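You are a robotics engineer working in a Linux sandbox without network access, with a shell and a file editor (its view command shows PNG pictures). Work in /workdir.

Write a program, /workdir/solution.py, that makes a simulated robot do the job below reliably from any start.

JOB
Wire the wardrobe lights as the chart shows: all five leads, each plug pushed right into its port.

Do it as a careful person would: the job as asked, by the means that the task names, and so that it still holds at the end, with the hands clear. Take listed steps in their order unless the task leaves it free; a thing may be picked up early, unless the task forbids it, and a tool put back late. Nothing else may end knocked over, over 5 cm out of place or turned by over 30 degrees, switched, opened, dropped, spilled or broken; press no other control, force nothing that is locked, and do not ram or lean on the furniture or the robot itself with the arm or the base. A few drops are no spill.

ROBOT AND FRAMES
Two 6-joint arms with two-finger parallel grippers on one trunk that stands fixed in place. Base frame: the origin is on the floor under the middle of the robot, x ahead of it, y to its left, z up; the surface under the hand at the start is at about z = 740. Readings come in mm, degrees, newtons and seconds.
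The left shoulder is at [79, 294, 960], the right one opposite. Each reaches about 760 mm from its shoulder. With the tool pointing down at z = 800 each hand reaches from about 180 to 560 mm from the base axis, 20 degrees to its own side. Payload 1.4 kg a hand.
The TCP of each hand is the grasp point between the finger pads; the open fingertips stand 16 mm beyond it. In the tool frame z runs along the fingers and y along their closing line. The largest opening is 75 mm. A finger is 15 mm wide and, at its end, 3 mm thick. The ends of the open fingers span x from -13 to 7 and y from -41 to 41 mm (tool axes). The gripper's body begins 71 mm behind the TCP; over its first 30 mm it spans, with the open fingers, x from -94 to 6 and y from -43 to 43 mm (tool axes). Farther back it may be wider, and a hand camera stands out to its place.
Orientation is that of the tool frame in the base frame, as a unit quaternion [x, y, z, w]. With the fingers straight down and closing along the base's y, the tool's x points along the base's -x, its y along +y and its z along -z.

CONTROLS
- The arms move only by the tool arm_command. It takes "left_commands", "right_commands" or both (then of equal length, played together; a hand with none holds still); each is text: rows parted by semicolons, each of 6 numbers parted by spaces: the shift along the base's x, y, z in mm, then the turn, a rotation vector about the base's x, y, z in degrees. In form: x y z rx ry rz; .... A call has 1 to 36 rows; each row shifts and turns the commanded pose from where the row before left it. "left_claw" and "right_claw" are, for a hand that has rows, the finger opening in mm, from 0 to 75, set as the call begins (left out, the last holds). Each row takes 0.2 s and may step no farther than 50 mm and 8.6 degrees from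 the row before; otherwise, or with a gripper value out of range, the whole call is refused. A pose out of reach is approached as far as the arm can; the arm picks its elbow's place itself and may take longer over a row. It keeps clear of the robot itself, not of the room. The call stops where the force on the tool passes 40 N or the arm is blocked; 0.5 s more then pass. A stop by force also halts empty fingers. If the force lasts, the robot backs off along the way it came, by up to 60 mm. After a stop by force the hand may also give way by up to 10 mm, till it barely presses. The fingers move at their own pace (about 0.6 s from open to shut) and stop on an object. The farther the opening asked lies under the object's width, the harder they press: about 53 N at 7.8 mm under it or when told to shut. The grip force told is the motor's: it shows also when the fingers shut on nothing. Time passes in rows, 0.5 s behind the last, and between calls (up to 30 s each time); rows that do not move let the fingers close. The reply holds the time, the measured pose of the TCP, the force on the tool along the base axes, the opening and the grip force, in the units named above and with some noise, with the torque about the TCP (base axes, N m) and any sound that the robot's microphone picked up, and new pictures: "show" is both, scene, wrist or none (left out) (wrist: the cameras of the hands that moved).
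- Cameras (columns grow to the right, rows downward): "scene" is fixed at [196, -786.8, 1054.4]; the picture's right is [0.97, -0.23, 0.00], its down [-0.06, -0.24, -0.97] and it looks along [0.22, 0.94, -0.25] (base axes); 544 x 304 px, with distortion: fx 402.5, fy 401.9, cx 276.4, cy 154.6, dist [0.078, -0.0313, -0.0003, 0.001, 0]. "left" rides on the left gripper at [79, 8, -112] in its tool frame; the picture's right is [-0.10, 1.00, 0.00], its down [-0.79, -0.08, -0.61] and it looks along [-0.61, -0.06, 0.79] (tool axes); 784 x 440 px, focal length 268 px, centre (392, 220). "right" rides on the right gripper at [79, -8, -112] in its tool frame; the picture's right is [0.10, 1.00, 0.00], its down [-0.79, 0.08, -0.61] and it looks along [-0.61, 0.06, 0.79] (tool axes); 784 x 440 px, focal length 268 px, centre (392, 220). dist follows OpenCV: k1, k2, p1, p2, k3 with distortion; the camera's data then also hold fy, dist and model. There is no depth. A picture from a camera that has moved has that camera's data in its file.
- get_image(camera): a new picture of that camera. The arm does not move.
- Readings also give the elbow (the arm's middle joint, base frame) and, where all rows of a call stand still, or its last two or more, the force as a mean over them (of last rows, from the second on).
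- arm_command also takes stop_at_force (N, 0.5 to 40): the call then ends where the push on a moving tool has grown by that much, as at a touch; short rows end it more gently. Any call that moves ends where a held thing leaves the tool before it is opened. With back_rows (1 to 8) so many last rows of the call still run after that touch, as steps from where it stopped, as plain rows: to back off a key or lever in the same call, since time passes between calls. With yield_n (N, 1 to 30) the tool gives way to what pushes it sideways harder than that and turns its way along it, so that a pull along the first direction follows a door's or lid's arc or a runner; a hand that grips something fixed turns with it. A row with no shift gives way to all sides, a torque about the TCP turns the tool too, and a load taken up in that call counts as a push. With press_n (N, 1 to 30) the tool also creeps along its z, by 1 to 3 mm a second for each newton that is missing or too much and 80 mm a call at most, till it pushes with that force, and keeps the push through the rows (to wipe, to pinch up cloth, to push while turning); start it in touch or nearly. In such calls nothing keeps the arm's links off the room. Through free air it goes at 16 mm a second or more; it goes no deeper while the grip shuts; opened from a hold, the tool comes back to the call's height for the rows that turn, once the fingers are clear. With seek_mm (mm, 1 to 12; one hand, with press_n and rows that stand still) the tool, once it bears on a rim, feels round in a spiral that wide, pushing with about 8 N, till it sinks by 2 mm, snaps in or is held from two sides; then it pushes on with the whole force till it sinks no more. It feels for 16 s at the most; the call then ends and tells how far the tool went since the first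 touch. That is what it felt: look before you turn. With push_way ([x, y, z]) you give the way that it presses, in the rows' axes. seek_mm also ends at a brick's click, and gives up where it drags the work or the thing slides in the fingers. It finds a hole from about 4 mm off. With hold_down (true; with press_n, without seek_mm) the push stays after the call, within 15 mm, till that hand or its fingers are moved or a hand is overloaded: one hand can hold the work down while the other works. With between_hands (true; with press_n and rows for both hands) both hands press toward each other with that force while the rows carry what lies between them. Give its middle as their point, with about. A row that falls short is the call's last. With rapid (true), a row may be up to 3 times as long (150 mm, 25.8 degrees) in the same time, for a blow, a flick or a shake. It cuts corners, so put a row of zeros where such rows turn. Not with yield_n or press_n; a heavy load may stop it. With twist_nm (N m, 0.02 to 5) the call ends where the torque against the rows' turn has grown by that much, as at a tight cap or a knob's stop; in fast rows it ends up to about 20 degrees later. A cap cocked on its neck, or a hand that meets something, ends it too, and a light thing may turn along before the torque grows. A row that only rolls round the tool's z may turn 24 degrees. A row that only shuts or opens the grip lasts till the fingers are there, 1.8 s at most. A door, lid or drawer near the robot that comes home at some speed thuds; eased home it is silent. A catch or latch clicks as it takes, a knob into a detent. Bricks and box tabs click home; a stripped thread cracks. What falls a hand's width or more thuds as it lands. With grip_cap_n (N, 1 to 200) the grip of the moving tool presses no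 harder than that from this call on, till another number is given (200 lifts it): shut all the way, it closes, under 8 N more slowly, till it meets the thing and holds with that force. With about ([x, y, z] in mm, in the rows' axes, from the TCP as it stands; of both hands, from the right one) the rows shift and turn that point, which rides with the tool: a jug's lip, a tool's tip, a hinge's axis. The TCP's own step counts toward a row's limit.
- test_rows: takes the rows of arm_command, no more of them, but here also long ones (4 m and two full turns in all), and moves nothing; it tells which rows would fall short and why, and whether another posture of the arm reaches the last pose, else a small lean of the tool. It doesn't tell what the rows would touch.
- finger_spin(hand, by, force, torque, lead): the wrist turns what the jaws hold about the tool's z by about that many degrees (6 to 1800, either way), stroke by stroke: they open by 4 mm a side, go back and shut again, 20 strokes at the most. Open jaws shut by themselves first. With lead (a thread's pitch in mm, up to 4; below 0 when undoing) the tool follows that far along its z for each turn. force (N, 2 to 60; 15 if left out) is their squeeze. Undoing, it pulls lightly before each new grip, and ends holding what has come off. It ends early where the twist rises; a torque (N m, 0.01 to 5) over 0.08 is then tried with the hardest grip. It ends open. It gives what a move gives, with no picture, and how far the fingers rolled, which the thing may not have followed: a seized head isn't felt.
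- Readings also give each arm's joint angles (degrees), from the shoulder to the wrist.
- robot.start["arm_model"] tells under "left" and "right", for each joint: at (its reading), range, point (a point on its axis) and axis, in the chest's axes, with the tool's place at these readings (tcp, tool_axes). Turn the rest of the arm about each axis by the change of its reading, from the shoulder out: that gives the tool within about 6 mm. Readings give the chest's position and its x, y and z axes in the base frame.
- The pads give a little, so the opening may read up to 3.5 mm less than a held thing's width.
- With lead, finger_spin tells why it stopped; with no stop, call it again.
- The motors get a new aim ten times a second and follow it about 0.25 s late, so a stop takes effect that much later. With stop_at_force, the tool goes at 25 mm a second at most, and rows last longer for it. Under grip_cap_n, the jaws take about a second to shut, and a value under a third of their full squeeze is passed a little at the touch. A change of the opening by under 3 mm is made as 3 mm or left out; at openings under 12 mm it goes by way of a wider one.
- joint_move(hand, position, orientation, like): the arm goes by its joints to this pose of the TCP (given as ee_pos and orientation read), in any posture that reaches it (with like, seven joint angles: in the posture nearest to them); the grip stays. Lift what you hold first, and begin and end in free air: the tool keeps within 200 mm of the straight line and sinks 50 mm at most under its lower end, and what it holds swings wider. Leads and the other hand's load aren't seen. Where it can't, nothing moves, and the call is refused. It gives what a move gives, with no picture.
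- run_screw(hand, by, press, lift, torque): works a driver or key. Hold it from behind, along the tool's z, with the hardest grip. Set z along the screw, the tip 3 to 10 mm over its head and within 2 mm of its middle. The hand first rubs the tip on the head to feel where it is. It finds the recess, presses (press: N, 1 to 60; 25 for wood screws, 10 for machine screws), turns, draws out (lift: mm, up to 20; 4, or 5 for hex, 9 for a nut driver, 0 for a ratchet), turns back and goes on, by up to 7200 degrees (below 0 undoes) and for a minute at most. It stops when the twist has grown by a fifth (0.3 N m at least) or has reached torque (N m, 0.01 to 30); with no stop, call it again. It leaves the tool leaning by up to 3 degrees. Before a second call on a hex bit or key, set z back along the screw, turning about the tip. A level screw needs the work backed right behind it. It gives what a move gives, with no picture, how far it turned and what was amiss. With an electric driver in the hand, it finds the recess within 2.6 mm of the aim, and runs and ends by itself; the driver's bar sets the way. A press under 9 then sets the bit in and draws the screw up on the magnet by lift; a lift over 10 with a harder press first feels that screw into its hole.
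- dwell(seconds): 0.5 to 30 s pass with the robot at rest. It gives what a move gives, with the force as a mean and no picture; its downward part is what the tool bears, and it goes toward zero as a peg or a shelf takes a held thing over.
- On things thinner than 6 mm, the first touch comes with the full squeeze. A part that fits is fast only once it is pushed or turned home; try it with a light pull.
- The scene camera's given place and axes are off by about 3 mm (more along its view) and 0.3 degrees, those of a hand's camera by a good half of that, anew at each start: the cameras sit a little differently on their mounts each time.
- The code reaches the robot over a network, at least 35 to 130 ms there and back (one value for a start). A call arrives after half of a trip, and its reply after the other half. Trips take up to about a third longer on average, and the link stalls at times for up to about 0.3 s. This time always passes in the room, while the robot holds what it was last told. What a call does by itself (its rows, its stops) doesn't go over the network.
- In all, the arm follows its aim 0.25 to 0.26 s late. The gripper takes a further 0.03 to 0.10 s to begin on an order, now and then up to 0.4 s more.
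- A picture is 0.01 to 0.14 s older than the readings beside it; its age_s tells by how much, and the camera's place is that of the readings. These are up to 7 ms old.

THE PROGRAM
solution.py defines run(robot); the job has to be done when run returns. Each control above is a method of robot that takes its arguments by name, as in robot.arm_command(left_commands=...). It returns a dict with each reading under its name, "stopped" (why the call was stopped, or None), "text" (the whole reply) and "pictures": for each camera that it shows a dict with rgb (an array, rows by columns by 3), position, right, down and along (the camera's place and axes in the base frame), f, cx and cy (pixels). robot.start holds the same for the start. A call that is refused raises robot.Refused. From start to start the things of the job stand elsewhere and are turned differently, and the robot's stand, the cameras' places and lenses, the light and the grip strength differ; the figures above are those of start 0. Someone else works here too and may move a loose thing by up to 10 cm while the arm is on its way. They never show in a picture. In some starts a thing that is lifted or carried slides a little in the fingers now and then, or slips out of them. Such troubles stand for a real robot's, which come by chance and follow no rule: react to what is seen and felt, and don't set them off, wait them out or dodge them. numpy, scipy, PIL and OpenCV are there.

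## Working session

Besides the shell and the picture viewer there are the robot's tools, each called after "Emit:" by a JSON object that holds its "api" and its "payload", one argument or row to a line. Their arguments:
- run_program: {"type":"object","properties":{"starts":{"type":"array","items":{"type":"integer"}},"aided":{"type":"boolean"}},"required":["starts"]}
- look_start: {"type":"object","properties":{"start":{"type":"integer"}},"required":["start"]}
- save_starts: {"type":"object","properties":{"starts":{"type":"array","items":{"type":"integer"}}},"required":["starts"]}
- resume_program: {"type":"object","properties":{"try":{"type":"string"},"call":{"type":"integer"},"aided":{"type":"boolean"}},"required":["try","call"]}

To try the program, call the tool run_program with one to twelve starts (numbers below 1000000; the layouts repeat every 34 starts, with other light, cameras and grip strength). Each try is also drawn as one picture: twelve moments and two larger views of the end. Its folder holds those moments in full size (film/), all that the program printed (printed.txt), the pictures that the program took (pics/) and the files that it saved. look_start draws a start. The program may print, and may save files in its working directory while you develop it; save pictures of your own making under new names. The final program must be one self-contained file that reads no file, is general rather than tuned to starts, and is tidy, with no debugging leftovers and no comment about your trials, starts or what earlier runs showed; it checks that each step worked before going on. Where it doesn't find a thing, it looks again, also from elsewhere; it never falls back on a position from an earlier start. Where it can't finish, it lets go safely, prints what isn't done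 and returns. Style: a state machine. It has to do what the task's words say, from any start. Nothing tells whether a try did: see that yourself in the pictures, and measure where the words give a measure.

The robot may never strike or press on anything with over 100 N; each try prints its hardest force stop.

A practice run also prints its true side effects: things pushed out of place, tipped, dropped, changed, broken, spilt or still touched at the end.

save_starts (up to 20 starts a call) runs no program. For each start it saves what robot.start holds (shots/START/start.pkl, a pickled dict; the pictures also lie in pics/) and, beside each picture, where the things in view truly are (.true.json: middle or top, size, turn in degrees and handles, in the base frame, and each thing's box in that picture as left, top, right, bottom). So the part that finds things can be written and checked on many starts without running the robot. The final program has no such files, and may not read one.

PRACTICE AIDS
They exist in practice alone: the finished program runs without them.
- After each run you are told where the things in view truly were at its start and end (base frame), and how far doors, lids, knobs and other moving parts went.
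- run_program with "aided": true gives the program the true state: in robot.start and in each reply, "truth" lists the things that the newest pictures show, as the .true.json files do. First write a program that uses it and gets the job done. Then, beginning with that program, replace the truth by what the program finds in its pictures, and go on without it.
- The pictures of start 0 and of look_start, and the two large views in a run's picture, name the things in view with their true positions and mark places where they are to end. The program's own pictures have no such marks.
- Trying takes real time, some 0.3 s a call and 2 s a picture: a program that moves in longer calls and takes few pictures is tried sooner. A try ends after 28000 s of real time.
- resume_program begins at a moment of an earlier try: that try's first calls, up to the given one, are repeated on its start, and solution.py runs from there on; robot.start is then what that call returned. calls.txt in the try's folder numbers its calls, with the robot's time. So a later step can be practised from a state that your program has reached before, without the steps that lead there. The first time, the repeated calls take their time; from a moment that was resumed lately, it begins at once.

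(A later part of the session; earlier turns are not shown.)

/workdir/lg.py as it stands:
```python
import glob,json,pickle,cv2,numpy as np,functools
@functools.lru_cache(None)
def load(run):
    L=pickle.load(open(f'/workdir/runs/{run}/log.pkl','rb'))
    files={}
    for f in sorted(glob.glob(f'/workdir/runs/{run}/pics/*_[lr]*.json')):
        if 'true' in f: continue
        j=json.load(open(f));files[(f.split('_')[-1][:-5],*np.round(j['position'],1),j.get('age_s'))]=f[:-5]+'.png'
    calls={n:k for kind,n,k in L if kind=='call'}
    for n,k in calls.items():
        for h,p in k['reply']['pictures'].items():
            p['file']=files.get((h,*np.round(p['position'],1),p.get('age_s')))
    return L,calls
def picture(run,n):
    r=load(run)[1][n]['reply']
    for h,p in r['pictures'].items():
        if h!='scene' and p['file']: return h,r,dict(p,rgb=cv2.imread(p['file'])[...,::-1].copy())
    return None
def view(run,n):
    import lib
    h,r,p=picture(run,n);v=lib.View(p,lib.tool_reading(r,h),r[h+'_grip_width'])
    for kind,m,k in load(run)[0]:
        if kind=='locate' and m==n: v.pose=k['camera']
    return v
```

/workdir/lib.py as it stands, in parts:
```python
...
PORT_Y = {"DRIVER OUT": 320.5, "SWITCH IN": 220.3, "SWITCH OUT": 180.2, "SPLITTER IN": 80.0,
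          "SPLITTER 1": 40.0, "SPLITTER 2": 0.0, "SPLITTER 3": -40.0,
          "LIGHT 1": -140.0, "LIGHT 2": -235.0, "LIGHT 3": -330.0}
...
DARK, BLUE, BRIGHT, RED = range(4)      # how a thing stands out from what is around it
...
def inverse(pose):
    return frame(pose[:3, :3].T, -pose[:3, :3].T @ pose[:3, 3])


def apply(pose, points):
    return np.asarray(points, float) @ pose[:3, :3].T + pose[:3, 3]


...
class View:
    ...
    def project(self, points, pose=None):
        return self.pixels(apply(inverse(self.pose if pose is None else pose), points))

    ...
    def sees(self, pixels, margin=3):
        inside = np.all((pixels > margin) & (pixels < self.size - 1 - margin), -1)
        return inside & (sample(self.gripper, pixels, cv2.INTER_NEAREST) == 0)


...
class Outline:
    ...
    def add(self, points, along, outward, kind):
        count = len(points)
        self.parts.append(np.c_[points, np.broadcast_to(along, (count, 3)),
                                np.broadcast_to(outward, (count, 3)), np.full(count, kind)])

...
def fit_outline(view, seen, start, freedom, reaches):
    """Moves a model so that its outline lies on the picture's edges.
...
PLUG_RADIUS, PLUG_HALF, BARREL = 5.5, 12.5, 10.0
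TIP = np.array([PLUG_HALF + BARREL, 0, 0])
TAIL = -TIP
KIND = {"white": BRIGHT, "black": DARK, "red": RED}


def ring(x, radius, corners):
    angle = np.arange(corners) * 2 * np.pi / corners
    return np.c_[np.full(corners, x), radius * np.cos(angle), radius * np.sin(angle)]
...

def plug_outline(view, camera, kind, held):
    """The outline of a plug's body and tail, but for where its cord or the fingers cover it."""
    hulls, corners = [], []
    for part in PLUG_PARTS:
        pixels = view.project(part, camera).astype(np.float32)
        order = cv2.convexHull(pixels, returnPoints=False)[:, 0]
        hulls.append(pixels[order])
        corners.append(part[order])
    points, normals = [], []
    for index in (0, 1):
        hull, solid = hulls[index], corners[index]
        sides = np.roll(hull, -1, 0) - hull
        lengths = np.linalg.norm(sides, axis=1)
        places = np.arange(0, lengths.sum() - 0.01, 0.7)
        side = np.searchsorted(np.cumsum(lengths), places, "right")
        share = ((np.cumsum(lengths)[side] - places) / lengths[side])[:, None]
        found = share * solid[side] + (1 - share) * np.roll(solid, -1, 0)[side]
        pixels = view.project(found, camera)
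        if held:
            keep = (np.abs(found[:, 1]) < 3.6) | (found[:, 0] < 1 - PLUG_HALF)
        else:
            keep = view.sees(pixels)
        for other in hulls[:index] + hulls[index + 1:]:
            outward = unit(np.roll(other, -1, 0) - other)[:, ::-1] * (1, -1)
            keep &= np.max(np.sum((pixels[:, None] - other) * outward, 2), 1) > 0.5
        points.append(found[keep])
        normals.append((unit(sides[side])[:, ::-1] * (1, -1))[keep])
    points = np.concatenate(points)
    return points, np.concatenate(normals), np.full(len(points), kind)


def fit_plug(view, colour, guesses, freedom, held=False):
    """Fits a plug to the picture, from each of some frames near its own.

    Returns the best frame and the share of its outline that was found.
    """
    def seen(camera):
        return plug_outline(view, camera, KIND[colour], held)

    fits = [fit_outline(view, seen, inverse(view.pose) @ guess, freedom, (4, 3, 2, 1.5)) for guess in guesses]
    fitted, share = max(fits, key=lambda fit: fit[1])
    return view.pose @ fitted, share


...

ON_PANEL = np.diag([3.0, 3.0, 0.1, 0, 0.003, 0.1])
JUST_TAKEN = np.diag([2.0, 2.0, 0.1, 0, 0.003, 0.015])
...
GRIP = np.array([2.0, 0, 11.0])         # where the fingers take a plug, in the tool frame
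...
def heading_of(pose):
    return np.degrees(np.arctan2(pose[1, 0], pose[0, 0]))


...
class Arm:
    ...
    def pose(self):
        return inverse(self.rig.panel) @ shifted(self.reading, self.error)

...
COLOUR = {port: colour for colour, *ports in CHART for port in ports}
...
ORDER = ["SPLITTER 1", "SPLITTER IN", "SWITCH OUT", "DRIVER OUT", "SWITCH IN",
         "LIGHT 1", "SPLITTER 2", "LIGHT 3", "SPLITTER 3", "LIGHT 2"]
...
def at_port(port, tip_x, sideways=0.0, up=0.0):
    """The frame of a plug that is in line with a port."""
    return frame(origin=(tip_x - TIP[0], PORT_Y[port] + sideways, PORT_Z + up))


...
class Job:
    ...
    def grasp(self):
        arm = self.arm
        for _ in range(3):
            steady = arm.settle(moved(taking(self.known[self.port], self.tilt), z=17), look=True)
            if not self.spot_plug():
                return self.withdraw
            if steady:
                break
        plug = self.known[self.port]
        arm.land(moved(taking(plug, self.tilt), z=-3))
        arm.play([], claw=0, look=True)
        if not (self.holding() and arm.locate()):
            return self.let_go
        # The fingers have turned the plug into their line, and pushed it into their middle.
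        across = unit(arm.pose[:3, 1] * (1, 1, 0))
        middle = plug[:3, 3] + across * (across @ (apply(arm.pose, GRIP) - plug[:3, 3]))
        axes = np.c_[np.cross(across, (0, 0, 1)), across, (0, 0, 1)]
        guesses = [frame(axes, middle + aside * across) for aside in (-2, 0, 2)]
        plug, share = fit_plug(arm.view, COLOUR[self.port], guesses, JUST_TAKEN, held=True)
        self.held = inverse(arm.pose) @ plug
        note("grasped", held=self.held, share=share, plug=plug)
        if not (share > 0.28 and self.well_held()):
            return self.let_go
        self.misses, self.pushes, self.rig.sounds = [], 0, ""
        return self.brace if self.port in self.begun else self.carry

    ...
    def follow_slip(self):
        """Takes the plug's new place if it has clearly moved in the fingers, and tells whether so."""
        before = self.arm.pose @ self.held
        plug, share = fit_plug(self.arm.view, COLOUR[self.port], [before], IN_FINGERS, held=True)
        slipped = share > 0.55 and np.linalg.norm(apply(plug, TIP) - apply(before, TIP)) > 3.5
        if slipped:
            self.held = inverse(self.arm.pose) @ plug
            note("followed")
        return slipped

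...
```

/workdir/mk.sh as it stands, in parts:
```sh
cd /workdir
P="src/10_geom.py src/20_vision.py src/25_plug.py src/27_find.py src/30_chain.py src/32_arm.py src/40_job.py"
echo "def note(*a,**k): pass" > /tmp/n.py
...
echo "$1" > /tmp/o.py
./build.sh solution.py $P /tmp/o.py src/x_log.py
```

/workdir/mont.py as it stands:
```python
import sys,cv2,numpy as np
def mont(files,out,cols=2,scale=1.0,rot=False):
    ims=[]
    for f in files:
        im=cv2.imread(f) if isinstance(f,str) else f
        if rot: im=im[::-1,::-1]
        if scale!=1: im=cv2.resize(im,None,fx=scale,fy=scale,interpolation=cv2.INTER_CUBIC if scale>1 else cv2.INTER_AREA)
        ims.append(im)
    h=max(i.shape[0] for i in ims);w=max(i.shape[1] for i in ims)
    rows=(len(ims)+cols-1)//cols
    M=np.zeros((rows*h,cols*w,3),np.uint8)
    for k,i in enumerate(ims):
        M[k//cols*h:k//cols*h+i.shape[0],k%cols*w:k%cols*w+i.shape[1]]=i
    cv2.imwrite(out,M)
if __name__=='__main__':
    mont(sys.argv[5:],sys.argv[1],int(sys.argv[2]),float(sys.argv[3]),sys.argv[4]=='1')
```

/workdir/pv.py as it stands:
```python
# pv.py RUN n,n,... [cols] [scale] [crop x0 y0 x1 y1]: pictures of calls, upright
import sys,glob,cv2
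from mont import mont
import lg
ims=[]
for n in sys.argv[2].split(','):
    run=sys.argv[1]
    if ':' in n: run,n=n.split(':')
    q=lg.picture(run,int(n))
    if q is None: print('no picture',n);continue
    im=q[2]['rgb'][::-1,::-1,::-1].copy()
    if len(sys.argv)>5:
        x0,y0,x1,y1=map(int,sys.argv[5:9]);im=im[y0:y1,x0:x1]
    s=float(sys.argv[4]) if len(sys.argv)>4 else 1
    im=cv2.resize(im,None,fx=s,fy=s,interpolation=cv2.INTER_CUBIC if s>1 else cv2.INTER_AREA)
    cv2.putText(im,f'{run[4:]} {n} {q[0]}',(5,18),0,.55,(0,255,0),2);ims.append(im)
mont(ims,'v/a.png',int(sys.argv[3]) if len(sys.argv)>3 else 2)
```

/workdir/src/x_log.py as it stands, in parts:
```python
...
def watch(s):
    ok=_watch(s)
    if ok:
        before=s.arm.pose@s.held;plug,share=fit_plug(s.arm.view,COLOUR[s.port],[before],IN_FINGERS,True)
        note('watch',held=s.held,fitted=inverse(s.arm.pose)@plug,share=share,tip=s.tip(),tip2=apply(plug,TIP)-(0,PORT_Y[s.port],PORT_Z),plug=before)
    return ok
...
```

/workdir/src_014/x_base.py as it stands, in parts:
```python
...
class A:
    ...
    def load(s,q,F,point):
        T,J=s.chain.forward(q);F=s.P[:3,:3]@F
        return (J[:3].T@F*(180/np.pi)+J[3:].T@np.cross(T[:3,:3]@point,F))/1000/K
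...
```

View /workdir/runs/015_start17/film.png

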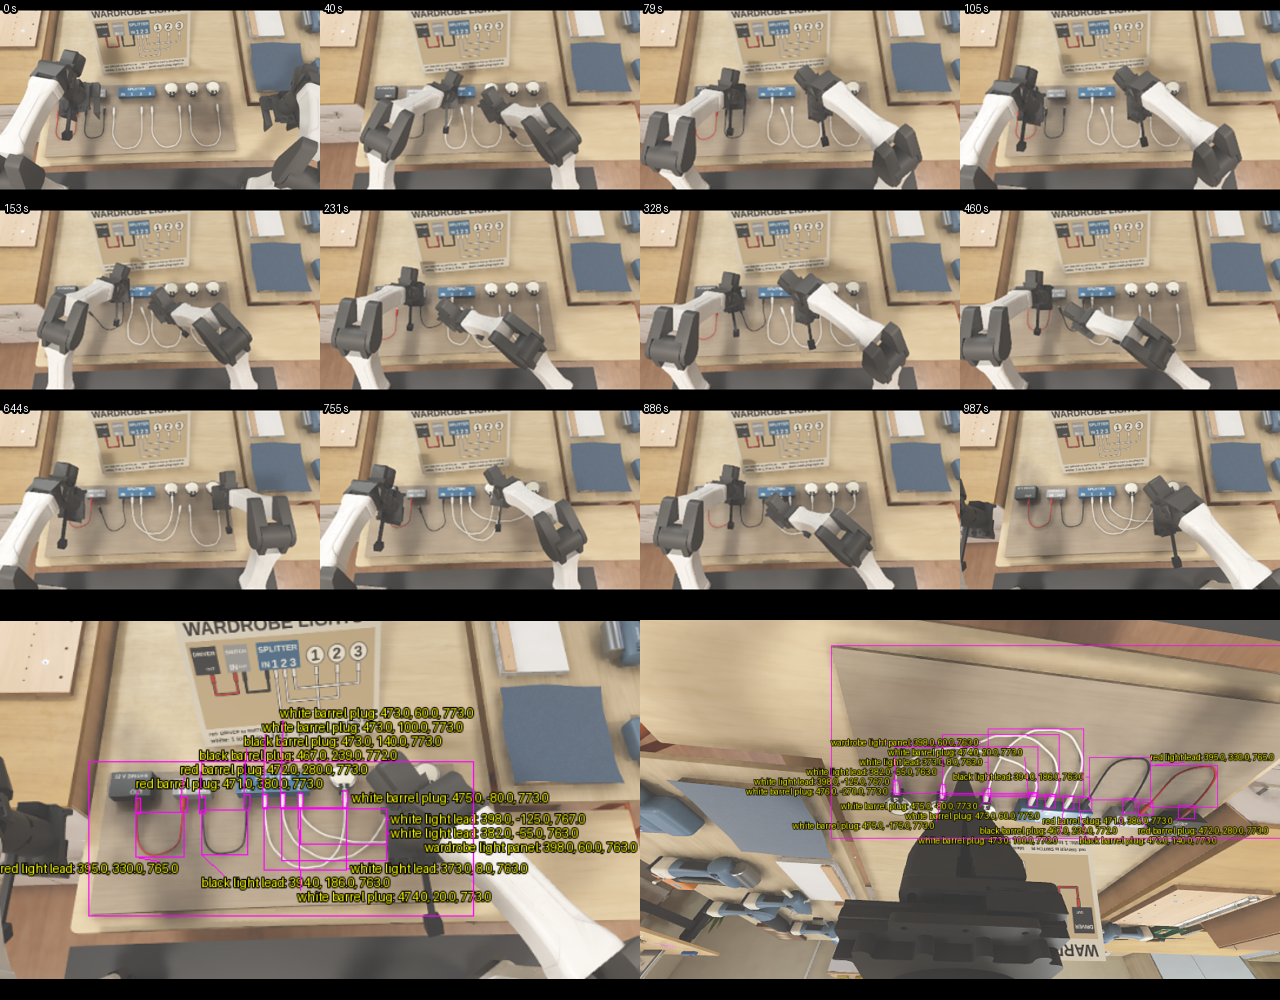

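```bash
cd /workdir && python3 rep.py 015_start17 55 66 | cut -c1-200; python3 rep.py 015_start17 263 292 | grep -v '^ *G\| l t\| r t' | cut -c1-200;  ls runs/015_start17/pics | grep left.png | tr '\n' ' '; python3 pv.py 015_start17 58,60,266,268 2 3 290 150 500 330
```

```text
 55 r t163.6 rows4 F [-1.2 -1.6 -1.1] Fo [ 1.3 -0.8  0.1] w 0.0 
     G [ -80.7 -111.6  188.8] lag [-1.2  1.5  1.9  0.4  0.1 -0.2]
     share {'share': np.float32(0.74)}
     loc l 0.74 G [-76.4 203.5 193.1] jump [ 2.9 -0.8  1.5] [ 0.4 -0.7  0.6] cpu 0.1
     share {'share': np.float32(0.72)}
     loc r 0.72 G [ -82.6 -111.1  193. ] jump [-1.9  0.5  4.1] [0.1 0.4 0.7] cpu 0.1
     match white [(92, 32, -172, -1), (92, 32, -218, 0), (90, 32, -343, -1), (89, 33, -48, -1), (88, 31, -5, 18)] [4 3 0 1 2] ['LIGHT 1', 'SPLITTER 2', 'LIGHT 2', 'SPLITTER 3', 'LIGHT 3']
     match black [(83, 24, 227, 44), (41, 37, 356, -5), (41, 14, 217, 43)] [0] ['SWITCH OUT']
     match red [(84, 31, 366, 2), (83, 31, 286, 0)] [0 1] ['DRIVER OUT', 'SWITCH IN']
== choose SPLITTER IN
== approach SWITCH OUT
 56 l t169.0 rows8 F [-0.2  0.2  0.8] Fo [-1.1 -1.6 -1.2] w 24.2 
     G [ 21.1 220.1  60.4] lag [-0.9  3.2 -4.8  0.3  0.8  0.5]
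     share {'share': np.float32(0.59)}
     loc l 0.59 G [ 23.2 220.1  60.3] jump [ 2.1  0.  -0. ] [-0.6 -1.1 -0.6] cpu 0.2
     spot [ 24.2 226.3   5.5  43.4] 0.84 was [ 24.3 227.5   5.5  43.9]
== grasp SWITCH OUT
 57 l t175.3 rows27 F [0.3 0.3 0.2] Fo [-1.1 -1.  -0.8] w 24.2 
     G [ 19.4 221.7  23. ] lag [ 0.5  0.5 -0.5  0.  -0.1  0.1]
     share {'share': np.float32(0.53)}
     loc l 0.53 G [ 20.6 223.1  22.4] jump [ 1.2  1.5 -0.6] [0.2 0.2 0.4] cpu 0.1
     spot [ 24.5 225.7   5.5  43.5] 0.84 was [ 24.2 226.3   5.5  43.4]
 58 l t181.0 rows25 F [0.6 0.5 0.1] Fo [-1.  -1.  -0.7] w 24.2 
     G [ 20.1 221.1   3.4] lag [ 0.1  0.5 -0.9 -0.   0.2  0.1]
 59 l t182.7 rows4 F [-1.4 -0.   0.1] Fo [-0.7 -1.  -0.7] w 9.4 
     G [ 19.6 221.4   3.3] lag [ 0.6  0.2 -0.8  0.  -0.   0.1]
     share {'share': np.float32(0.51)}
     loc l 0.51 G [ 21.1 221.3   2. ] jump [ 1.5 -0.  -1.3] [-0.2 -0.6 -0.4] cpu 0.1
     grasped G in plug [-4.2 -0.3 -3.5] 0.44 [ 24.  224.4   5.5  43. ]
== carry SWITCH OUT
 60 l t185.6 rows11 F [-2.6  0.7  0. ] Fo [-0.8 -1.1 -0.4] w 9.8 
     G [ 41.2 181.6  28.4] lag [ 2.1 -1.7 -2.9  0.   0.3 -0.6]
     share {'share': np.float32(0.61)}
     loc l 0.61 G [ 36.8 181.1  30.4] jump [-4.4 -0.5  2. ] [ 0.3  1.6 -0. ] cpu 0.1
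     tip [63.6  1.5 16.2] refit [65.4  1.5 14.9] 0.6 rot [0.3 1.4 0.6] drot [-0.   0.8 -0.6]
== brace SWITCH OUT
 61 r t188.3 rows10 F [ 0.  -0.8  0.8] Fo [-1.8  0.9  0.1] w 0.0 
     G [-27.   30.3  61.6] lag [-2.8 -0.2 -6.6 -0.4  0.5  0.7]
     share {'share': np.float32(0.66)}
     loc r 0.66 G [-18.2  27.9  57.4] jump [ 8.9 -2.4 -4.2] [-0.4 -0.  -0.7] cpu 0.2
     brace (array([-30.,  30.,   5.]), array([ 0.3,  0.4, -0.9]))
 62 r t190.3 rows5 F [0.4 0.1 1.5] Fo [-1.8  0.5  0.2] w 0.0 
     G [-27.3  31.1  26.2] lag [-2.5 -1.  -9.1 -0.4  0.7  0.7]
 63 r t192.9 rows10 F [-0.4 -0.8  3.2] Fo [-1.8  0.6  0.5] w 0.0 
     G [-26.6  32.4   5. ] lag [ -3.2  -2.3 -12.9  -0.7   0.8   0.6]
 64 r t195.0 rows7 F [ 4.3  0.1 13.9] Fo [-1.6  0.4  0.3] w 0.0 
     G [-32.2  32.5   1.5] lag [-62.4 -52.7 -59.  -12.1  12.4   1.8]
== enter SWITCH OUT
 65 l t200.6 rows25 F [ 0.6 -0.2 -0. ] Fo [ 4.8  0.6 12.9] w 9.4 
     G [ 57.5 179.8  12.9] lag [-0.2  0.1  1.3  0.2 -0.3  0. ]
     share {'share': np.float32(0.6)}
     loc l 0.6 G [ 57.  177.7  13.1] jump [-0.5 -2.1  0.2] [-0.   0.2 -0.3] cpu 0.1
     tip [83.7 -2.4 -0.6] refit [85.4 -2.4 -1.6] 0.45 rot [-0.2  0.5 -0.4] drot [-0.   0.7 -0.5]
 66 l t208.1 rows34 F [-13.2   1.1  -1.9] Fo [ 4.9  0.6 12.6] w 9.4 
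     G [ 63.2 181.3  12. ] lag [ 80.6  -7.2  44.9  -2.1 -18.    0.8]
     share {'share': np.float32(0.61)}
     loc l 0.61 G [ 60.  179.6  10.9] jump [-3.2 -1.6 -1.1] [-0.2  0.6 -0.1] cpu 0.1
     tip [86.8 -0.3 -3.3] refit [88.3 -0.3 -4.3] 0.44 rot [ 0.   1.6 -0.1] drot [ 0.  -1.2 -0.7]
== enter SWITCH OUT
     share {'share': np.float32(0.69)}
     loc l 0.69 G [-112.9  264.9  222.4] jump [ 1.9  0.6 -0.8] [-0.  -0.9  0.1] cpu 0.2
     share {'share': np.float32(0.66)}
     loc r 0.66 G [-111.1 -166.1  227.2] jump [-2.   1.7  0.5] [0.3 0.2 0.3] cpu 0.2
     match black [(85, 36, 183, 22), (43, 12, 167, -151), (36, -13, 69, -168)] [0] ['SWITCH OUT']
== choose SWITCH OUT
== approach SWITCH OUT
     share {'share': np.float32(0.56)}
     loc l 0.56 G [ 26.3 184.7  55.3] jump [-1.5 -0.3 -0.2] [-0.4  0.1 -0.2] cpu 0.2
     spot [ 36.5 182.2   5.5  22.6] 0.82 was [ 36.4 183.4   5.5  22.3]
== grasp SWITCH OUT
     share {'share': np.float32(0.53)}
     loc l 0.53 G [ 31.3 179.7  22.6] jump [ 0.4 -0.4  0.6] [ 0.   0.7 -0.1] cpu 0.1
     spot [ 37.3 182.2   5.5  22.6] 0.8 was [ 36.5 182.2   5.5  22.6]
     share {'share': np.float32(0.51)}
     loc l 0.51 G [ 31.8 179.4   3.7] jump [-0.  -0.1  0.3] [-0.1 -0.3 -0.2] cpu 0.1
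     grasped G in plug [-5.9 -3.5 -1.8] 0.29 [ 35.9 184.9   5.5  22.3]
== carry SWITCH OUT
     share {'share': np.float32(0.54)}
     loc l 0.54 G [ 36.8 176.5  29. ] jump [-1.3 -0.9  0.4] [ 0.   0.5 -0.3] cpu 0.1
     tip [65.2 -0.2 13.6] refit [65.4 -0.2 14.4] 0.23 rot [ 0.5  0.6 -0. ] drot [ 0. -1.  0.]
== brace SWITCH OUT
     share {'share': np.float32(0.48)}
     loc r 0.48 G [10.2  3.4 54.2] jump [ 8.6 -3.5 -6.1] [-1.  -0.7 -1.3] cpu 0.3
     brace (array([-20.,   0.,   5.]), array([ 0.3,  0.4, -0.9]))
== enter SWITCH OUT
     share {'share': np.float32(0.54)}
     loc l 0.54 G [ 56.5 176.8  15.5] jump [ 0.3  1.  -0. ] [-0.  -0.   0.1] cpu 0.1
     tip [84.9  0.1  0.4] refit [85.1  0.1  1.1] 0.14 rot [-0.1 -0.1  0.1] drot [-0.  -0.6 -0. ]
     share {'share': np.float32(0.54)}
     loc l 0.54 G [ 61.4 179.3  16.9] jump [-3.6 -2.2 -1.2] [-0.2  0.6 -0.3] cpu 0.1
     tip [89.8  2.8  1.4] refit [89.9  2.7  2.3] 0.11 rot [0.7 0.9 0.3] drot [-0.  -1.3 -0. ]
== enter SWITCH OUT
     share {'share': np.float32(0.53)}
     loc l 0.53 G [ 55.3 177.1  16.6] jump [0.1 0.5 0.1] [-0.  -0.2 -0. ] cpu 0.1
     tip [83.7  0.4  1.6] refit [83.7  0.4  2.4] 0.17 rot [-0.1 -0.3 -0. ] drot [ 0.  -1.4 -0.1]
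     share {'share': np.float32(0.53)}
     loc l 0.53 G [ 60.3 175.9  14. ] jump [-3.9 -3.2 -1.3] [-0.2  0.8 -0.2] cpu 0.1
     tip [88.8 -0.9 -1.7] refit [89.  -0.9 -1.1] 0.12 rot [ 0.3  1.1 -0.1] drot [ 0.  -0.4  0. ]
== enter SWITCH OUT
     share {'share': np.float32(0.53)}
     loc l 0.53 G [ 55.5 175.6  18.1] jump [-0.4 -1.  -0.1] [ 0.   0.2 -0. ] cpu 0.1
     tip [83.9 -1.   2.9] refit [84.1 -1.   3.9] 0.2 rot [ 0.  -0.   0.1] drot [ 0.  -1.4 -0. ]
     share {'share': np.float32(0.53)}
     loc l 0.53 G [ 63.1 179.8  16. ] jump [-3.2 -1.8 -1.2] [-0.2  0.7 -0.2] cpu 0.1
     tip [91.5  3.2  0.7] refit [91.9  3.2  1. ] 0.09 rot [0.7 0.3 0.2] drot [0.  0.4 0. ]
== enter SWITCH OUT
     share {'share': np.float32(0.52)}
     loc l 0.52 G [ 63.7 179.5  15. ] jump [ 0.6  1.3 -0.2] [ 0.1 -0.   0.1] cpu 0.1
     tip [92.   3.   0.5] refit [92.1  3.   0.9] 0.08 rot [ 0.6 -1.4  0.5] drot [-0.  -0.3  0. ]
== push SWITCH OUT
     share {'share': np.float32(0.53)}
     loc l 0.53 G [ 65.8 179.2  19. ] jump [-1.3 -1.6  0. ] [ 0.1  0.1 -0.1] cpu 0.1
     tip [94.2  2.7  3.7] refit [94.1  2.7  3.6] 0.07 rot [0.4 0.3 0.5] drot [-0.  -0.2 -0. ]
== release SWITCH OUT
     share {'share': np.float32(0.54)}
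     loc l 0.54 G [ 47.3 181.3  43.5] jump [ 0.5  1.5 -0.1] [ 0.  -0.2  0.3] cpu 0.1
     released {'tip': array([93.1,  0.2,  0. ]), 'share': np.float32(0.25), 'sounds': ''}
== withdraw SWITCH OUT
== survey SWITCH OUT
     share {'share': np.float32(0.7)}
     loc l 0.7 G [-77.7 201.1 193.4] jump [ 0.  -1.   0.1] [ 0.3 -0.1  0.4] cpu 0.2
     share {'share': np.float32(0.64)}
     loc r 0.64 G [ -90.4 -104.5  195.9] jump [-8.   3.9  5.3] [0.8 0.5 1.4] cpu 0.2
     match black [(38, -9, 166, -158), (33, 69, 440, 179)] [0] ['SWITCH OUT']
== choose SWITCH OUT
== survey SWITCH OUT
     share {'share': np.float32(0.7)}
     loc l 0.7 G [-107.7  263.5  228.5] jump [ 2.1  0.7 -0.7] [-0.  -0.8  0. ] cpu 0.3
     share {'share': np.float32(0.64)}
     loc r 0.64 G [-109.3 -163.3  233.5] jump [-1.3  0.5  0.6] [ 0.3  0.3 -0.1] cpu 0.1
     match black [(53, -9, 166, -156), (36, 65, 440, 180), (33, 76, -47, 178)] [0] ['SWITCH OUT']
== choose SWITCH OUT
== survey SWITCH OUT
000_left.png 003_left.png 007_left.png 008_left.png 012_left.png 013_left.png 020_left.png 022_left.png 025_left.png 029_left.png 033_left.png 037_left.png 039_left.png 043_left.png 048_left.png 052_left.png 053_left.png 056_left.png 058_left.png 064_left.png 066_left.png 069_left.png 073_left.png 076_left.png 079_left.png 080_left.png 083_left.png 084_left.png 090_left.png 092_left.png 093_left.png 095_left.png 096_left.png 098_left.png 099_left.png 101_left.png 102_left.png 104_left.png 105_left.png 107_left.png 115_left.png 117_left.png 119_left.png 121_left.png 125_left.png 129_left.png 131_left.png 132_left.png 135_left.png 136_left.png 142_left.png 143_left.png 145_left.png 149_left.png 152_left.png 154_left.png 155_left.png 158_left.png 161_left.png 165_left.png 167_left.png 169_left.png 171_left.png 172_left.png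 178_left.png 179_left.png 181_left.png 184_left.png 188_left.png 197_left.png 213_left.png 215_left.png 216_left.png 219_left.png 220_left.png 225_left.png 226_left.png 229_left.png 232_left.png 235_left.png 243_left.png 258_left.png 264_left.png 279_left.png 286_left.png 301_left.png 302_left.png 303_left.png 305_left.png 309_left.png 313_left.png 315_left.png 316_left.png 318_left.png 319_left.png 324_left.png 325_left.png 327_left.png 328_left.png 329_left.png 330_left.png 331_left.png 333_left.png 336_left.png 340_left.png 343_left.png 346_left.png 349_left.png 352_left.png 355_left.png 358_left.png 362_left.png no picture 58
no picture 266
```

```bash
cd /workdir && cat lg.py; python3 pv.py 015_start17 57,59,65,66,267,268,274,283 2 3 290 150 500 300
```

```text
import glob,json,pickle,cv2,numpy as np,functools
@functools.lru_cache(None)
def load(run):
    L=pickle.load(open(f'/workdir/runs/{run}/log.pkl','rb'))
    files={}
    for f in sorted(glob.glob(f'/workdir/runs/{run}/pics/*_[lr]*.json')):
        if 'true' in f: continue
        j=json.load(open(f));files[(f.split('_')[-1][:-5],*np.round(j['position'],1),j.get('age_s'))]=f[:-5]+'.png'
    calls={n:k for kind,n,k in L if kind=='call'}
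    for n,k in calls.items():
        for h,p in k['reply']['pictures'].items():
            p['file']=files.get((h,*np.round(p['position'],1),p.get('age_s')))
    return L,calls
def picture(run,n):
    r=load(run)[1][n]['reply']
    for h,p in r['pictures'].items():
        if h!='scene' and p['file']: return h,r,dict(p,rgb=cv2.imread(p['file'])[...,::-1].copy())
    return None
def view(run,n):
    import lib
    h,r,p=picture(run,n);v=lib.View(p,lib.tool_reading(r,h),r[h+'_grip_width'])
    for kind,m,k in load(run)[0]:
        if kind=='locate' and m==n: v.pose=k['camera']
    return v
no picture 283
```

View /workdir/v/a.png

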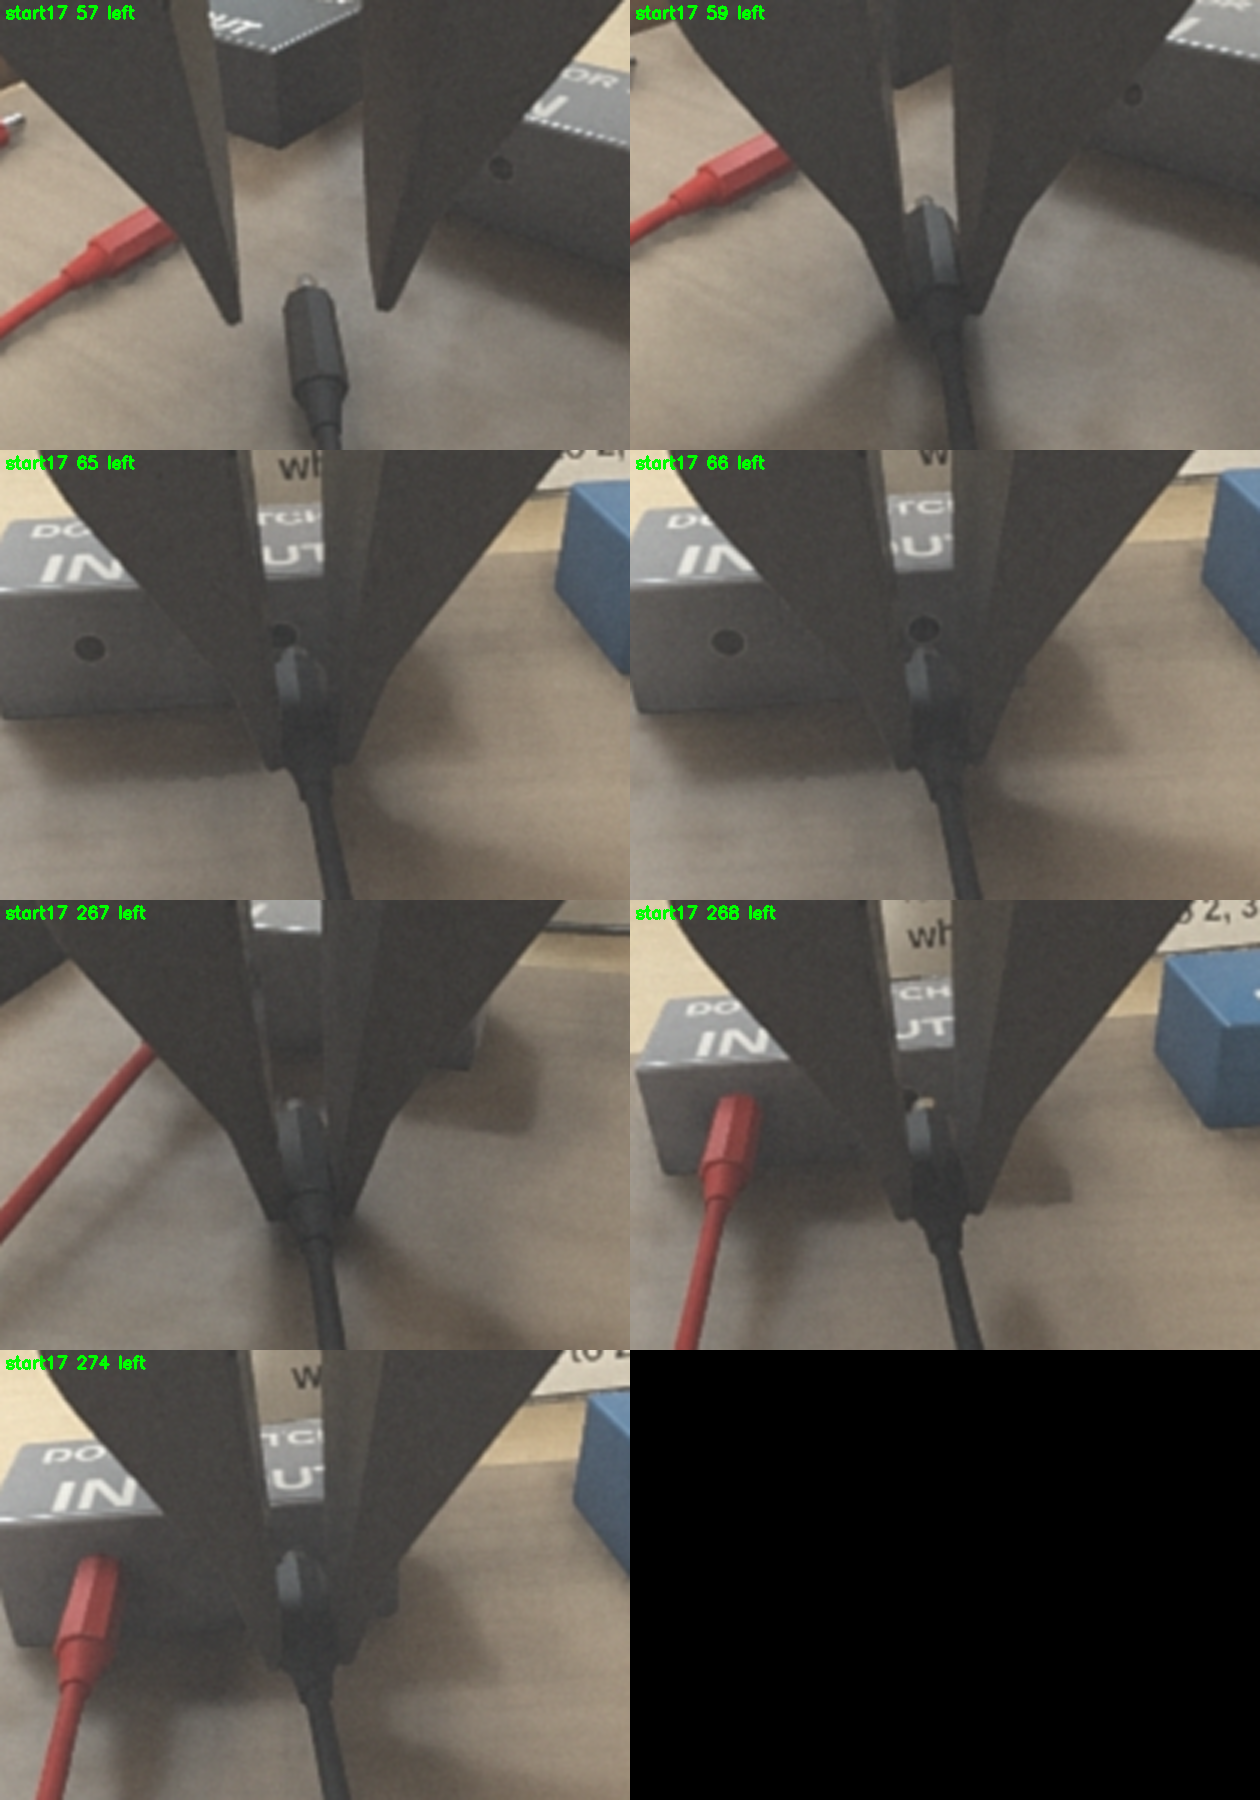

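```bash
cd /workdir && cat > t25.py <<'E'
# per grasp: place in the fingers against the arm's median, and the tip's estimate when it is truly home
import sys,glob,pickle,numpy as np,os
from lib import *
np.set_printoptions(suppress=True,linewidth=220,precision=2)
rows=[]
for d in sorted(sum([glob.glob(f'runs/{a}_*') for a in sys.argv[1:]],[])):
    if not os.path.exists(d+'/log.pkl'): continue
    L=pickle.load(open(d+'/log.pkl','rb'));cur=None;G=[];port=None;hand=None;snap=False
    for kind,n,k in L:
        if kind=='state': port=k['port'];st=k['name']
        if kind=='locate': hand=k['hand'];pose=k['pose'];ls=k['share']
        if kind=='call' and 'snap' in str(k['reply'].get('heard','')): snap=True
        if kind=='grasped':
            g=apply(inverse(k['held']),GRIP);tilt=np.degrees(np.arccos(-pose[2,2]))
            cur=dict(run=d[5:],n=n,port=port,hand=hand,g=g,share=k['share'],head=heading_of(k['plug']),tilt=tilt,z=k['plug'][2,3],home=None,miss=[],ls=ls);G.append(cur);snap=False
        if kind=='watch' and cur and snap and cur['home'] is None: cur['home']=k['tip']
    for h in ('left','right'):
        own=[c for c in G if c['hand']==h and c['z']<8]
        if not own: continue
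        med=np.median([c['g'] for c in own],0)
        for c in own: c['d']=c['g']-med;c['med']=med;rows.append(c)
pickle.dump(rows,open('/tmp/g.pkl','wb'))
H=[c for c in rows if c['home'] is not None]
D=np.array([c['d'] for c in H]);E=np.array([c['home']-(100,0,0) for c in H])
print(len(rows),len(H),'sd d',D.std(0),'home mean',E.mean(0),'sd',E.std(0))
print('corr above~x',np.corrcoef(D[:,2],E[:,0])[0,1],np.polyfit(D[:,2],E[:,0],1),'above~z',np.corrcoef(D[:,2],E[:,2])[0,1],np.polyfit(D[:,2],E[:,2],1),'lat~y',np.corrcoef(D[:,1],E[:,1])[0,1],np.polyfit(D[:,1],E[:,1],1))
for p in ORDER:
    s=[c for c in rows if c['port']==p];h=[c for c in s if c['home'] is not None]
    print(p.ljust(12),len(s),'d',np.mean([c['d'] for c in s],0)[1:],np.std([c['d'] for c in s],0)[1:],'home',np.mean([c['home'] for c in h],0),np.std([c['home'] for c in h],0),'head',round(np.mean([c['head'] for c in s])),'loc',round(float(np.mean([c['ls'] for c in s])),2))
M=np.array(list({(c['run'],c['hand']):c['med'] for c in rows}.values()));print('medians mean',M.mean(0),'sd',M.std(0))
print('outliers')
for c in rows:
    if abs(c['d'][1])>1 or abs(c['d'][2])>1.4: print(c['run'],c['n'],c['port'],c['hand'][0],c['d'][1:],round(float(c['share']),2),'h',round(c['head']),'t',round(c['tilt']),c['home'])
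E
python3 t25.py 014 015
```

```text
161 125 sd d [1.08 0.29 0.71] home mean [-0.5   0.13  0.75] sd [0.9  0.4  0.95]
corr above~x 0.3302971009823831 [ 0.42 -0.46] above~z -0.004486847000514395 [-0.01  0.75] lat~y -0.635816903699759 [-0.88  0.12]
SPLITTER 1   16 d [-0.1   0.03] [0.18 0.54] home [99.48  0.38  0.36] [0.78 0.15 0.59] head -3 loc 0.63
SPLITTER IN  16 d [ 0.28 -0.13] [0.65 0.67] home [99.53  0.2   0.28] [0.52 0.22 0.59] head 0 loc 0.62
SWITCH OUT   21 d [-0.13 -0.48] [0.77 1.33] home [98.24  0.26  1.18] [1.55 0.57 1.49] head 38 loc 0.52
DRIVER OUT   13 d [-0.04 -0.39] [0.1  0.41] home [99.18  0.12  1.19] [0.42 0.2  0.9 ] head 0 loc 0.65
SWITCH IN    18 d [0.06 0.23] [0.19 0.37] home [99.64 -0.08  0.97] [0.41 0.32 1.11] head 3 loc 0.55
LIGHT 1      13 d [ 0.07 -0.31] [0.33 1.07] home [99.6  -0.18  0.58] [0.53 0.26 0.62] head 19 loc 0.53
SPLITTER 2   15 d [-0.08  0.36] [0.11 0.58] home [99.42  0.3   0.64] [0.71 0.13 0.65] head 1 loc 0.53
LIGHT 3      17 d [-0.05  0.25] [0.36 0.37] home [100.36  -0.23   1.08] [0.47 0.51 0.92] head -6 loc 0.66
SPLITTER 3   17 d [-0.06  0.31] [0.38 1.72] home [100.13   0.22   0.06] [0.49 0.43 0.5 ] head 4 loc 0.6
LIGHT 2      15 d [ 0.12 -0.17] [0.26 0.47] home [99.38  0.27  1.17] [0.63 0.37 0.79] head -17 loc 0.61
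medians mean [-5.17 -0.24  0.71] sd [0.78 1.34 1.1 ]
outliers
014_start10 49 SWITCH OUT l [0.74 1.49] 0.6 h 41 t 20 [97.52 -0.67  3.12]
014_start11 29 SPLITTER IN r [ 0.25 -2.14] 0.45 h 0 t 20 [99.84  0.21 -0.24]
014_start15 53 SWITCH OUT l [0.06 2.64] 0.68 h 43 t 20 None
014_start23 51 SWITCH OUT l [ 0.4  -2.91] 0.41 h 43 t 21 [95.94  0.07  2.  ]
014_start29 9 SPLITTER 1 l [0.15 1.55] 0.82 h 0 t 20 None
014_start29 75 SWITCH OUT l [-0.13 -1.93] 0.52 h 42 t 20 None
014_start29 200 SPLITTER 2 r [-0.03  1.89] 0.92 h 0 t 21 None
015_start1 299 LIGHT 3 r [-1.19  0.25] 0.75 h -56 t 20 [100.9    1.03  -0.02]
015_start12 62 SWITCH OUT l [-0.41 -2.45] 0.58 h 42 t 21 None
015_start12 74 SWITCH OUT l [-0.51 -1.57] 0.52 h 39 t 21 [98.06  0.39  1.14]
015_start12 141 LIGHT 1 r [-0.77  1.48] 0.87 h 20 t 20 [99.97  0.06 -0.79]
015_start13 75 SWITCH OUT l [ 0.29 -1.57] 0.74 h 42 t 20 [96.53  0.04  1.08]
015_start16 126 LIGHT 1 r [ 0.12 -3.17] 0.6 h 20 t 20 [99.72 -0.2   0.53]
015_start16 187 SPLITTER 3 r [-0.12 -1.61] 0.64 h -3 t 20 None
015_start16 199 SPLITTER 3 r [-0.91  4.95] 0.46 h 27 t 21 None
015_start16 232 SPLITTER 3 r [0.54 4.6 ] 0.53 h 32 t 20 None
015_start17 29 SPLITTER IN l [ 2.7  -0.93] 0.27 h 0 t 20 None
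015_start17 59 SWITCH OUT l [ 0.38 -2.19] 0.44 h 43 t 20 None
015_start17 267 SWITCH OUT l [-2.85 -0.48] 0.29 h 22 t 20 None
```

```bash
cd /workdir && python3 - <<'E'
import lg,cv2,numpy as np,glob
from lib import *
from mont import mont
ims=[];sh=[]
for d in sorted(glob.glob('runs/01[45]_*')):
    run=d[5:];L,calls=lg.load(run);port=None
    for kind,n,k in L:
        if kind=='state': port=k['port']
        if kind=='released' and COLOUR[port]=='black':
            sh.append((float(k['share']),run,n,port,k['tip']))
sh.sort(key=lambda s:s[0])
print([(round(s[0],2),s[1][4:],round(s[4][0],1)) for s in sh])
for s,run,n,port,tip in sh[:6]:
    v=lg.view(run,n);c=v.project(at_port(port,100)[:3,3][None])[0].astype(int)
    im=v.rgb[c[1]-45:c[1]+45,c[0]-60:c[0]+60][::-1,::-1,::-1].astype(np.uint8)
    im=cv2.resize(im,None,fx=4,fy=4,interpolation=cv2.INTER_CUBIC);cv2.putText(im,f'{run} {n} {s:.2f} {tip[0]:.1f}',(5,18),0,.55,(0,255,0),2);ims.append(im)
mont(ims,'v/a.png',3)
E
```

```text
[(0.22, 'start19', np.float64(99.7)), (0.22, 'start17', np.float64(99.1)), (0.25, 'start17', np.float64(93.1)), (0.32, 'start19', np.float64(99.5)), (0.32, 'start29', np.float64(99.3)), (0.36, 'start23', np.float64(99.5)), (0.36, 'start11', np.float64(99.7)), (0.42, 'start23', np.float64(99.3)), (0.43, 'start29', np.float64(100.0)), (0.44, 'start10', np.float64(99.9)), (0.44, 'start14', np.float64(99.7)), (0.46, 'start12', np.float64(99.5)), (0.46, 'start15', np.float64(100.3)), (0.46, 'start1', np.float64(99.4)), (0.46, 'start4', np.float64(99.5)), (0.46, 'start1', np.float64(99.3)), (0.48, 'start10', np.float64(99.8)), (0.48, 'start12', np.float64(99.6)), (0.51, 'start16', np.float64(99.2)), (0.53, 'start13', np.float64(99.7)), (0.53, 'start4', np.float64(99.9)), (0.55, 'start16', np.float64(98.8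)), (0.57, 'start11', np.float64(99.7)), (0.69, 'start14', np.float64(99.5)), (0.7, 'start15', np.float64(99.1)), (0.72, 'start13', np.float64(98.7))]
```

View /workdir/v/a.png

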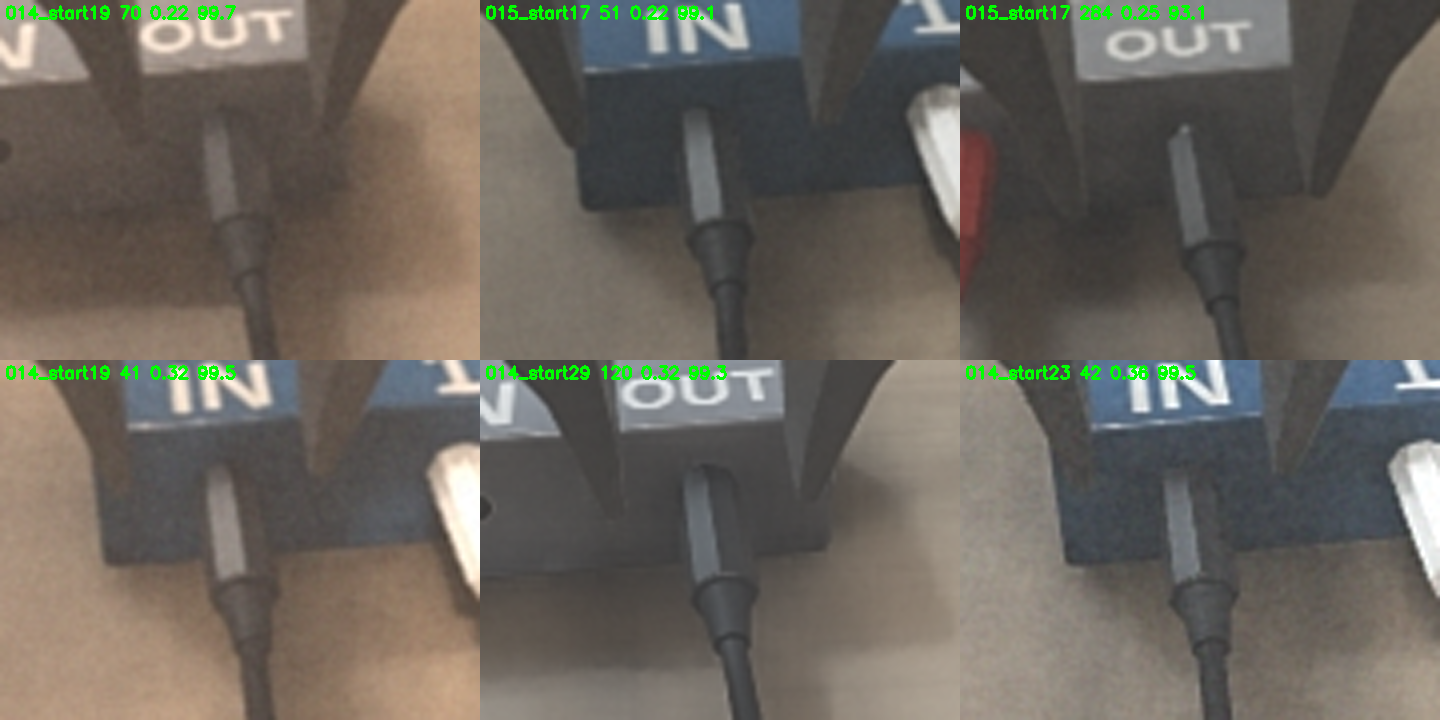

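```bash
cd /workdir && cp -r src src_015 && python3 - <<'E'
import re
s=open('src/25_plug.py').read()
s=s.replace('''def plug_outline(view, camera, kind, held):
    """The outline of a plug's body and tail, but for where its cord or the fingers cover it."""
''','''def plug_outline(view, camera, kind, where):
    """The outline of a plug's body and tail, as far as it stands out where the plug is."""
''')
s=s.replace('''        if held:
            keep = (np.abs(found[:, 1]) < 3.6) | (found[:, 0] < 1 - PLUG_HALF)
        else:
            keep = view.sees(pixels)
''','''        if where in ("just taken", "in fingers"):
            keep = (np.abs(found[:, 1]) < 3.6) | (found[:, 0] < 1 - PLUG_HALF)
        else:
            keep = view.sees(pixels)
        if where == "in port" and kind == DARK:
            keep &= found[:, 0] < 3 - PLUG_HALF
''')
s=s.replace('def fit_plug(view, colour, guesses, freedom, held=False):','def fit_plug(view, colour, guesses, where):')
s=s.replace('KIND[colour], held)','KIND[colour], where)')
s=s.replace('''    fits = [fit_outline(view, seen, inverse(view.pose) @ guess, freedom, (4, 3, 2, 1.5)) for guess in guesses]
''','''    freedom = np.diag(FREEDOM[where])
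    fits = [fit_outline(view, seen, inverse(view.pose) @ guess, freedom, (4, 3, 2, 1.5)) for guess in guesses]
''')
s=s[:s.index('ON_PANEL = ')].rstrip()+'\n'
s=s.replace('''KIND = {"white": BRIGHT, "black": DARK, "red": RED}
''','''KIND = {"white": BRIGHT, "black": DARK, "red": RED}
# How far a plug is likely to be from where it is expected: shifts in mm, turns in rad.
FREEDOM = {"on panel": (3.0, 3.0, 0.1, 0, 0.003, 0.1), "just taken": (2.0, 2.0, 0.1, 0, 0.003, 0.015),
           "in fingers": (3.0, 0.3, 3.0, 0, 0.1, 0.015), "in port": (3.0, 0.5, 0.3, 0, 0.02, 0.03)}
''')
open('src/25_plug.py','w').write(s)
for f in ('src/27_find.py','src/40_job.py','src/x_log.py'):
    s=open(f).read()
    s=s.replace('ON_PANEL','"on panel"').replace('JUST_TAKEN, held=True','"just taken"').replace('IN_FINGERS, held=True','"in fingers"').replace('IN_FINGERS,True','"in fingers"').replace('IN_PORT','"in port"')
    open(f,'w').write(s)
E
sh mk.sh "LIMIT=11;MAXCALLS=500"
cat > t26.py <<'E'
# fits at filled and empty ports, in the pictures of release and survey
import lg,cv2,numpy as np,glob,pickle,sys
from lib import *
R=[]
for d in sorted(glob.glob('runs/01[45]_*')):
    run=d[5:];L,calls=lg.load(run);port=None;seated=set();st=None;sv=0
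    for kind,n,k in L:
        if kind=='state': port=k['port'];st=k['name'];sv+=st=='survey'
        if kind=='released':
            if 'snap' in k['sounds']: seated.add(port)
            v=lg.view(run,n)
            for p in PORT_Y:
                if abs(PORT_Y[p]-PORT_Y[port])<45 and (p==port or p not in seated):
                    pl,s=fit_plug(v,COLOUR[port],[at_port(p,100),at_port(p,95)],'in port')
                    R.append(('rel',run,n,p,COLOUR[port],p==port,p in seated,float(s),apply(pl,TIP)[0]))
        if kind=='match' and k['colour']=='white' and sv%3==0:
            vs=[]
            for m in (n-1,n):
                try: v=lg.view(run,m);h=lg.picture(run,m)[0]
                except Exception: continue
                v.pose=[q['camera'] for kk,nn,q in L if kk=='locate' and nn==n and q['hand']==h][0];vs.append(v)
            for p in PORT_Y:
                f=[fit_plug(v,COLOUR[p],[at_port(p,100),at_port(p,95)],'in port') for v in vs]
                if len(f)<2: continue
                pl,s=max(f,key=lambda x:x[1]);R.append(('sur',run,n,p,COLOUR[p],p in seated,p in seated,float(s),apply(pl,TIP)[0]))
pickle.dump(R,open('/tmp/r.pkl','wb'))
for w in ('rel','sur'):
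    for c in KIND:
        for there in (True,False):
            s=np.array([r[7] for r in R if r[0]==w and r[4]==c and r[5]==there]);x=np.array([r[8] for r in R if r[0]==w and r[4]==c and r[5]==there and r[6]])
            if len(s): print(w,c,there,len(s),np.percentile(s,[0,5,50,95,100]).round(2),np.percentile(x,[0,5,50,95,100]).round(1) if len(x) else '')
print([(r[1],r[2],round(r[7],2),round(r[8],1)) for r in R if r[0]=='rel' and r[5] and not r[6]])
E
time python3 t26.py
```

```text
rel white True 82 [0.15 0.83 0.9  0.93 0.94] [ 98.5  99.   99.8 100.7 100.9]
rel white False 41 [0.06 0.07 0.1  0.13 0.16] 
rel black True 26 [0.45 0.61 0.76 0.82 0.83] [ 98.   98.2  99.2 100.  100.5]
rel black False 12 [0.07 0.09 0.16 0.28 0.34] 
rel red True 27 [0.71 0.74 0.81 0.84 0.85] [ 98.3  99.   99.7 100.2 100.2]
rel red False 1 [0. 0. 0. 0. 0.] 
sur white True 100 [0.85 0.89 0.93 0.95 0.95] [ 98.6  98.8  99.8 100.2 100.5]
sur white False 194 [0.03 0.06 0.11 0.17 0.24] 
sur black True 77 [0.34 0.38 0.85 0.91 0.91] [ 95.1  95.6  99.8 100.4 100.5]
sur black False 21 [0.06 0.09 0.16 0.28 0.29] 
sur red True 52 [0.16 0.5  0.8  0.87 0.88] [ 97.1  98.4  99.2  99.9 100.2]
sur red False 46 [0.   0.   0.   0.06 0.08] 
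[('014_start15', 219, 0.91, np.float64(94.5)), ('014_start23', 131, 0.91, np.float64(93.4)), ('014_start29', 26, 0.92, np.float64(93.7)), ('015_start1', 274, 0.79, np.float64(97.7)), ('015_start16', 248, 0.15, np.float64(98.6)), ('015_start17', 284, 0.66, np.float64(93.0))]
real	0m13.724s
user	0m13.557s
sys	0m0.271s
```

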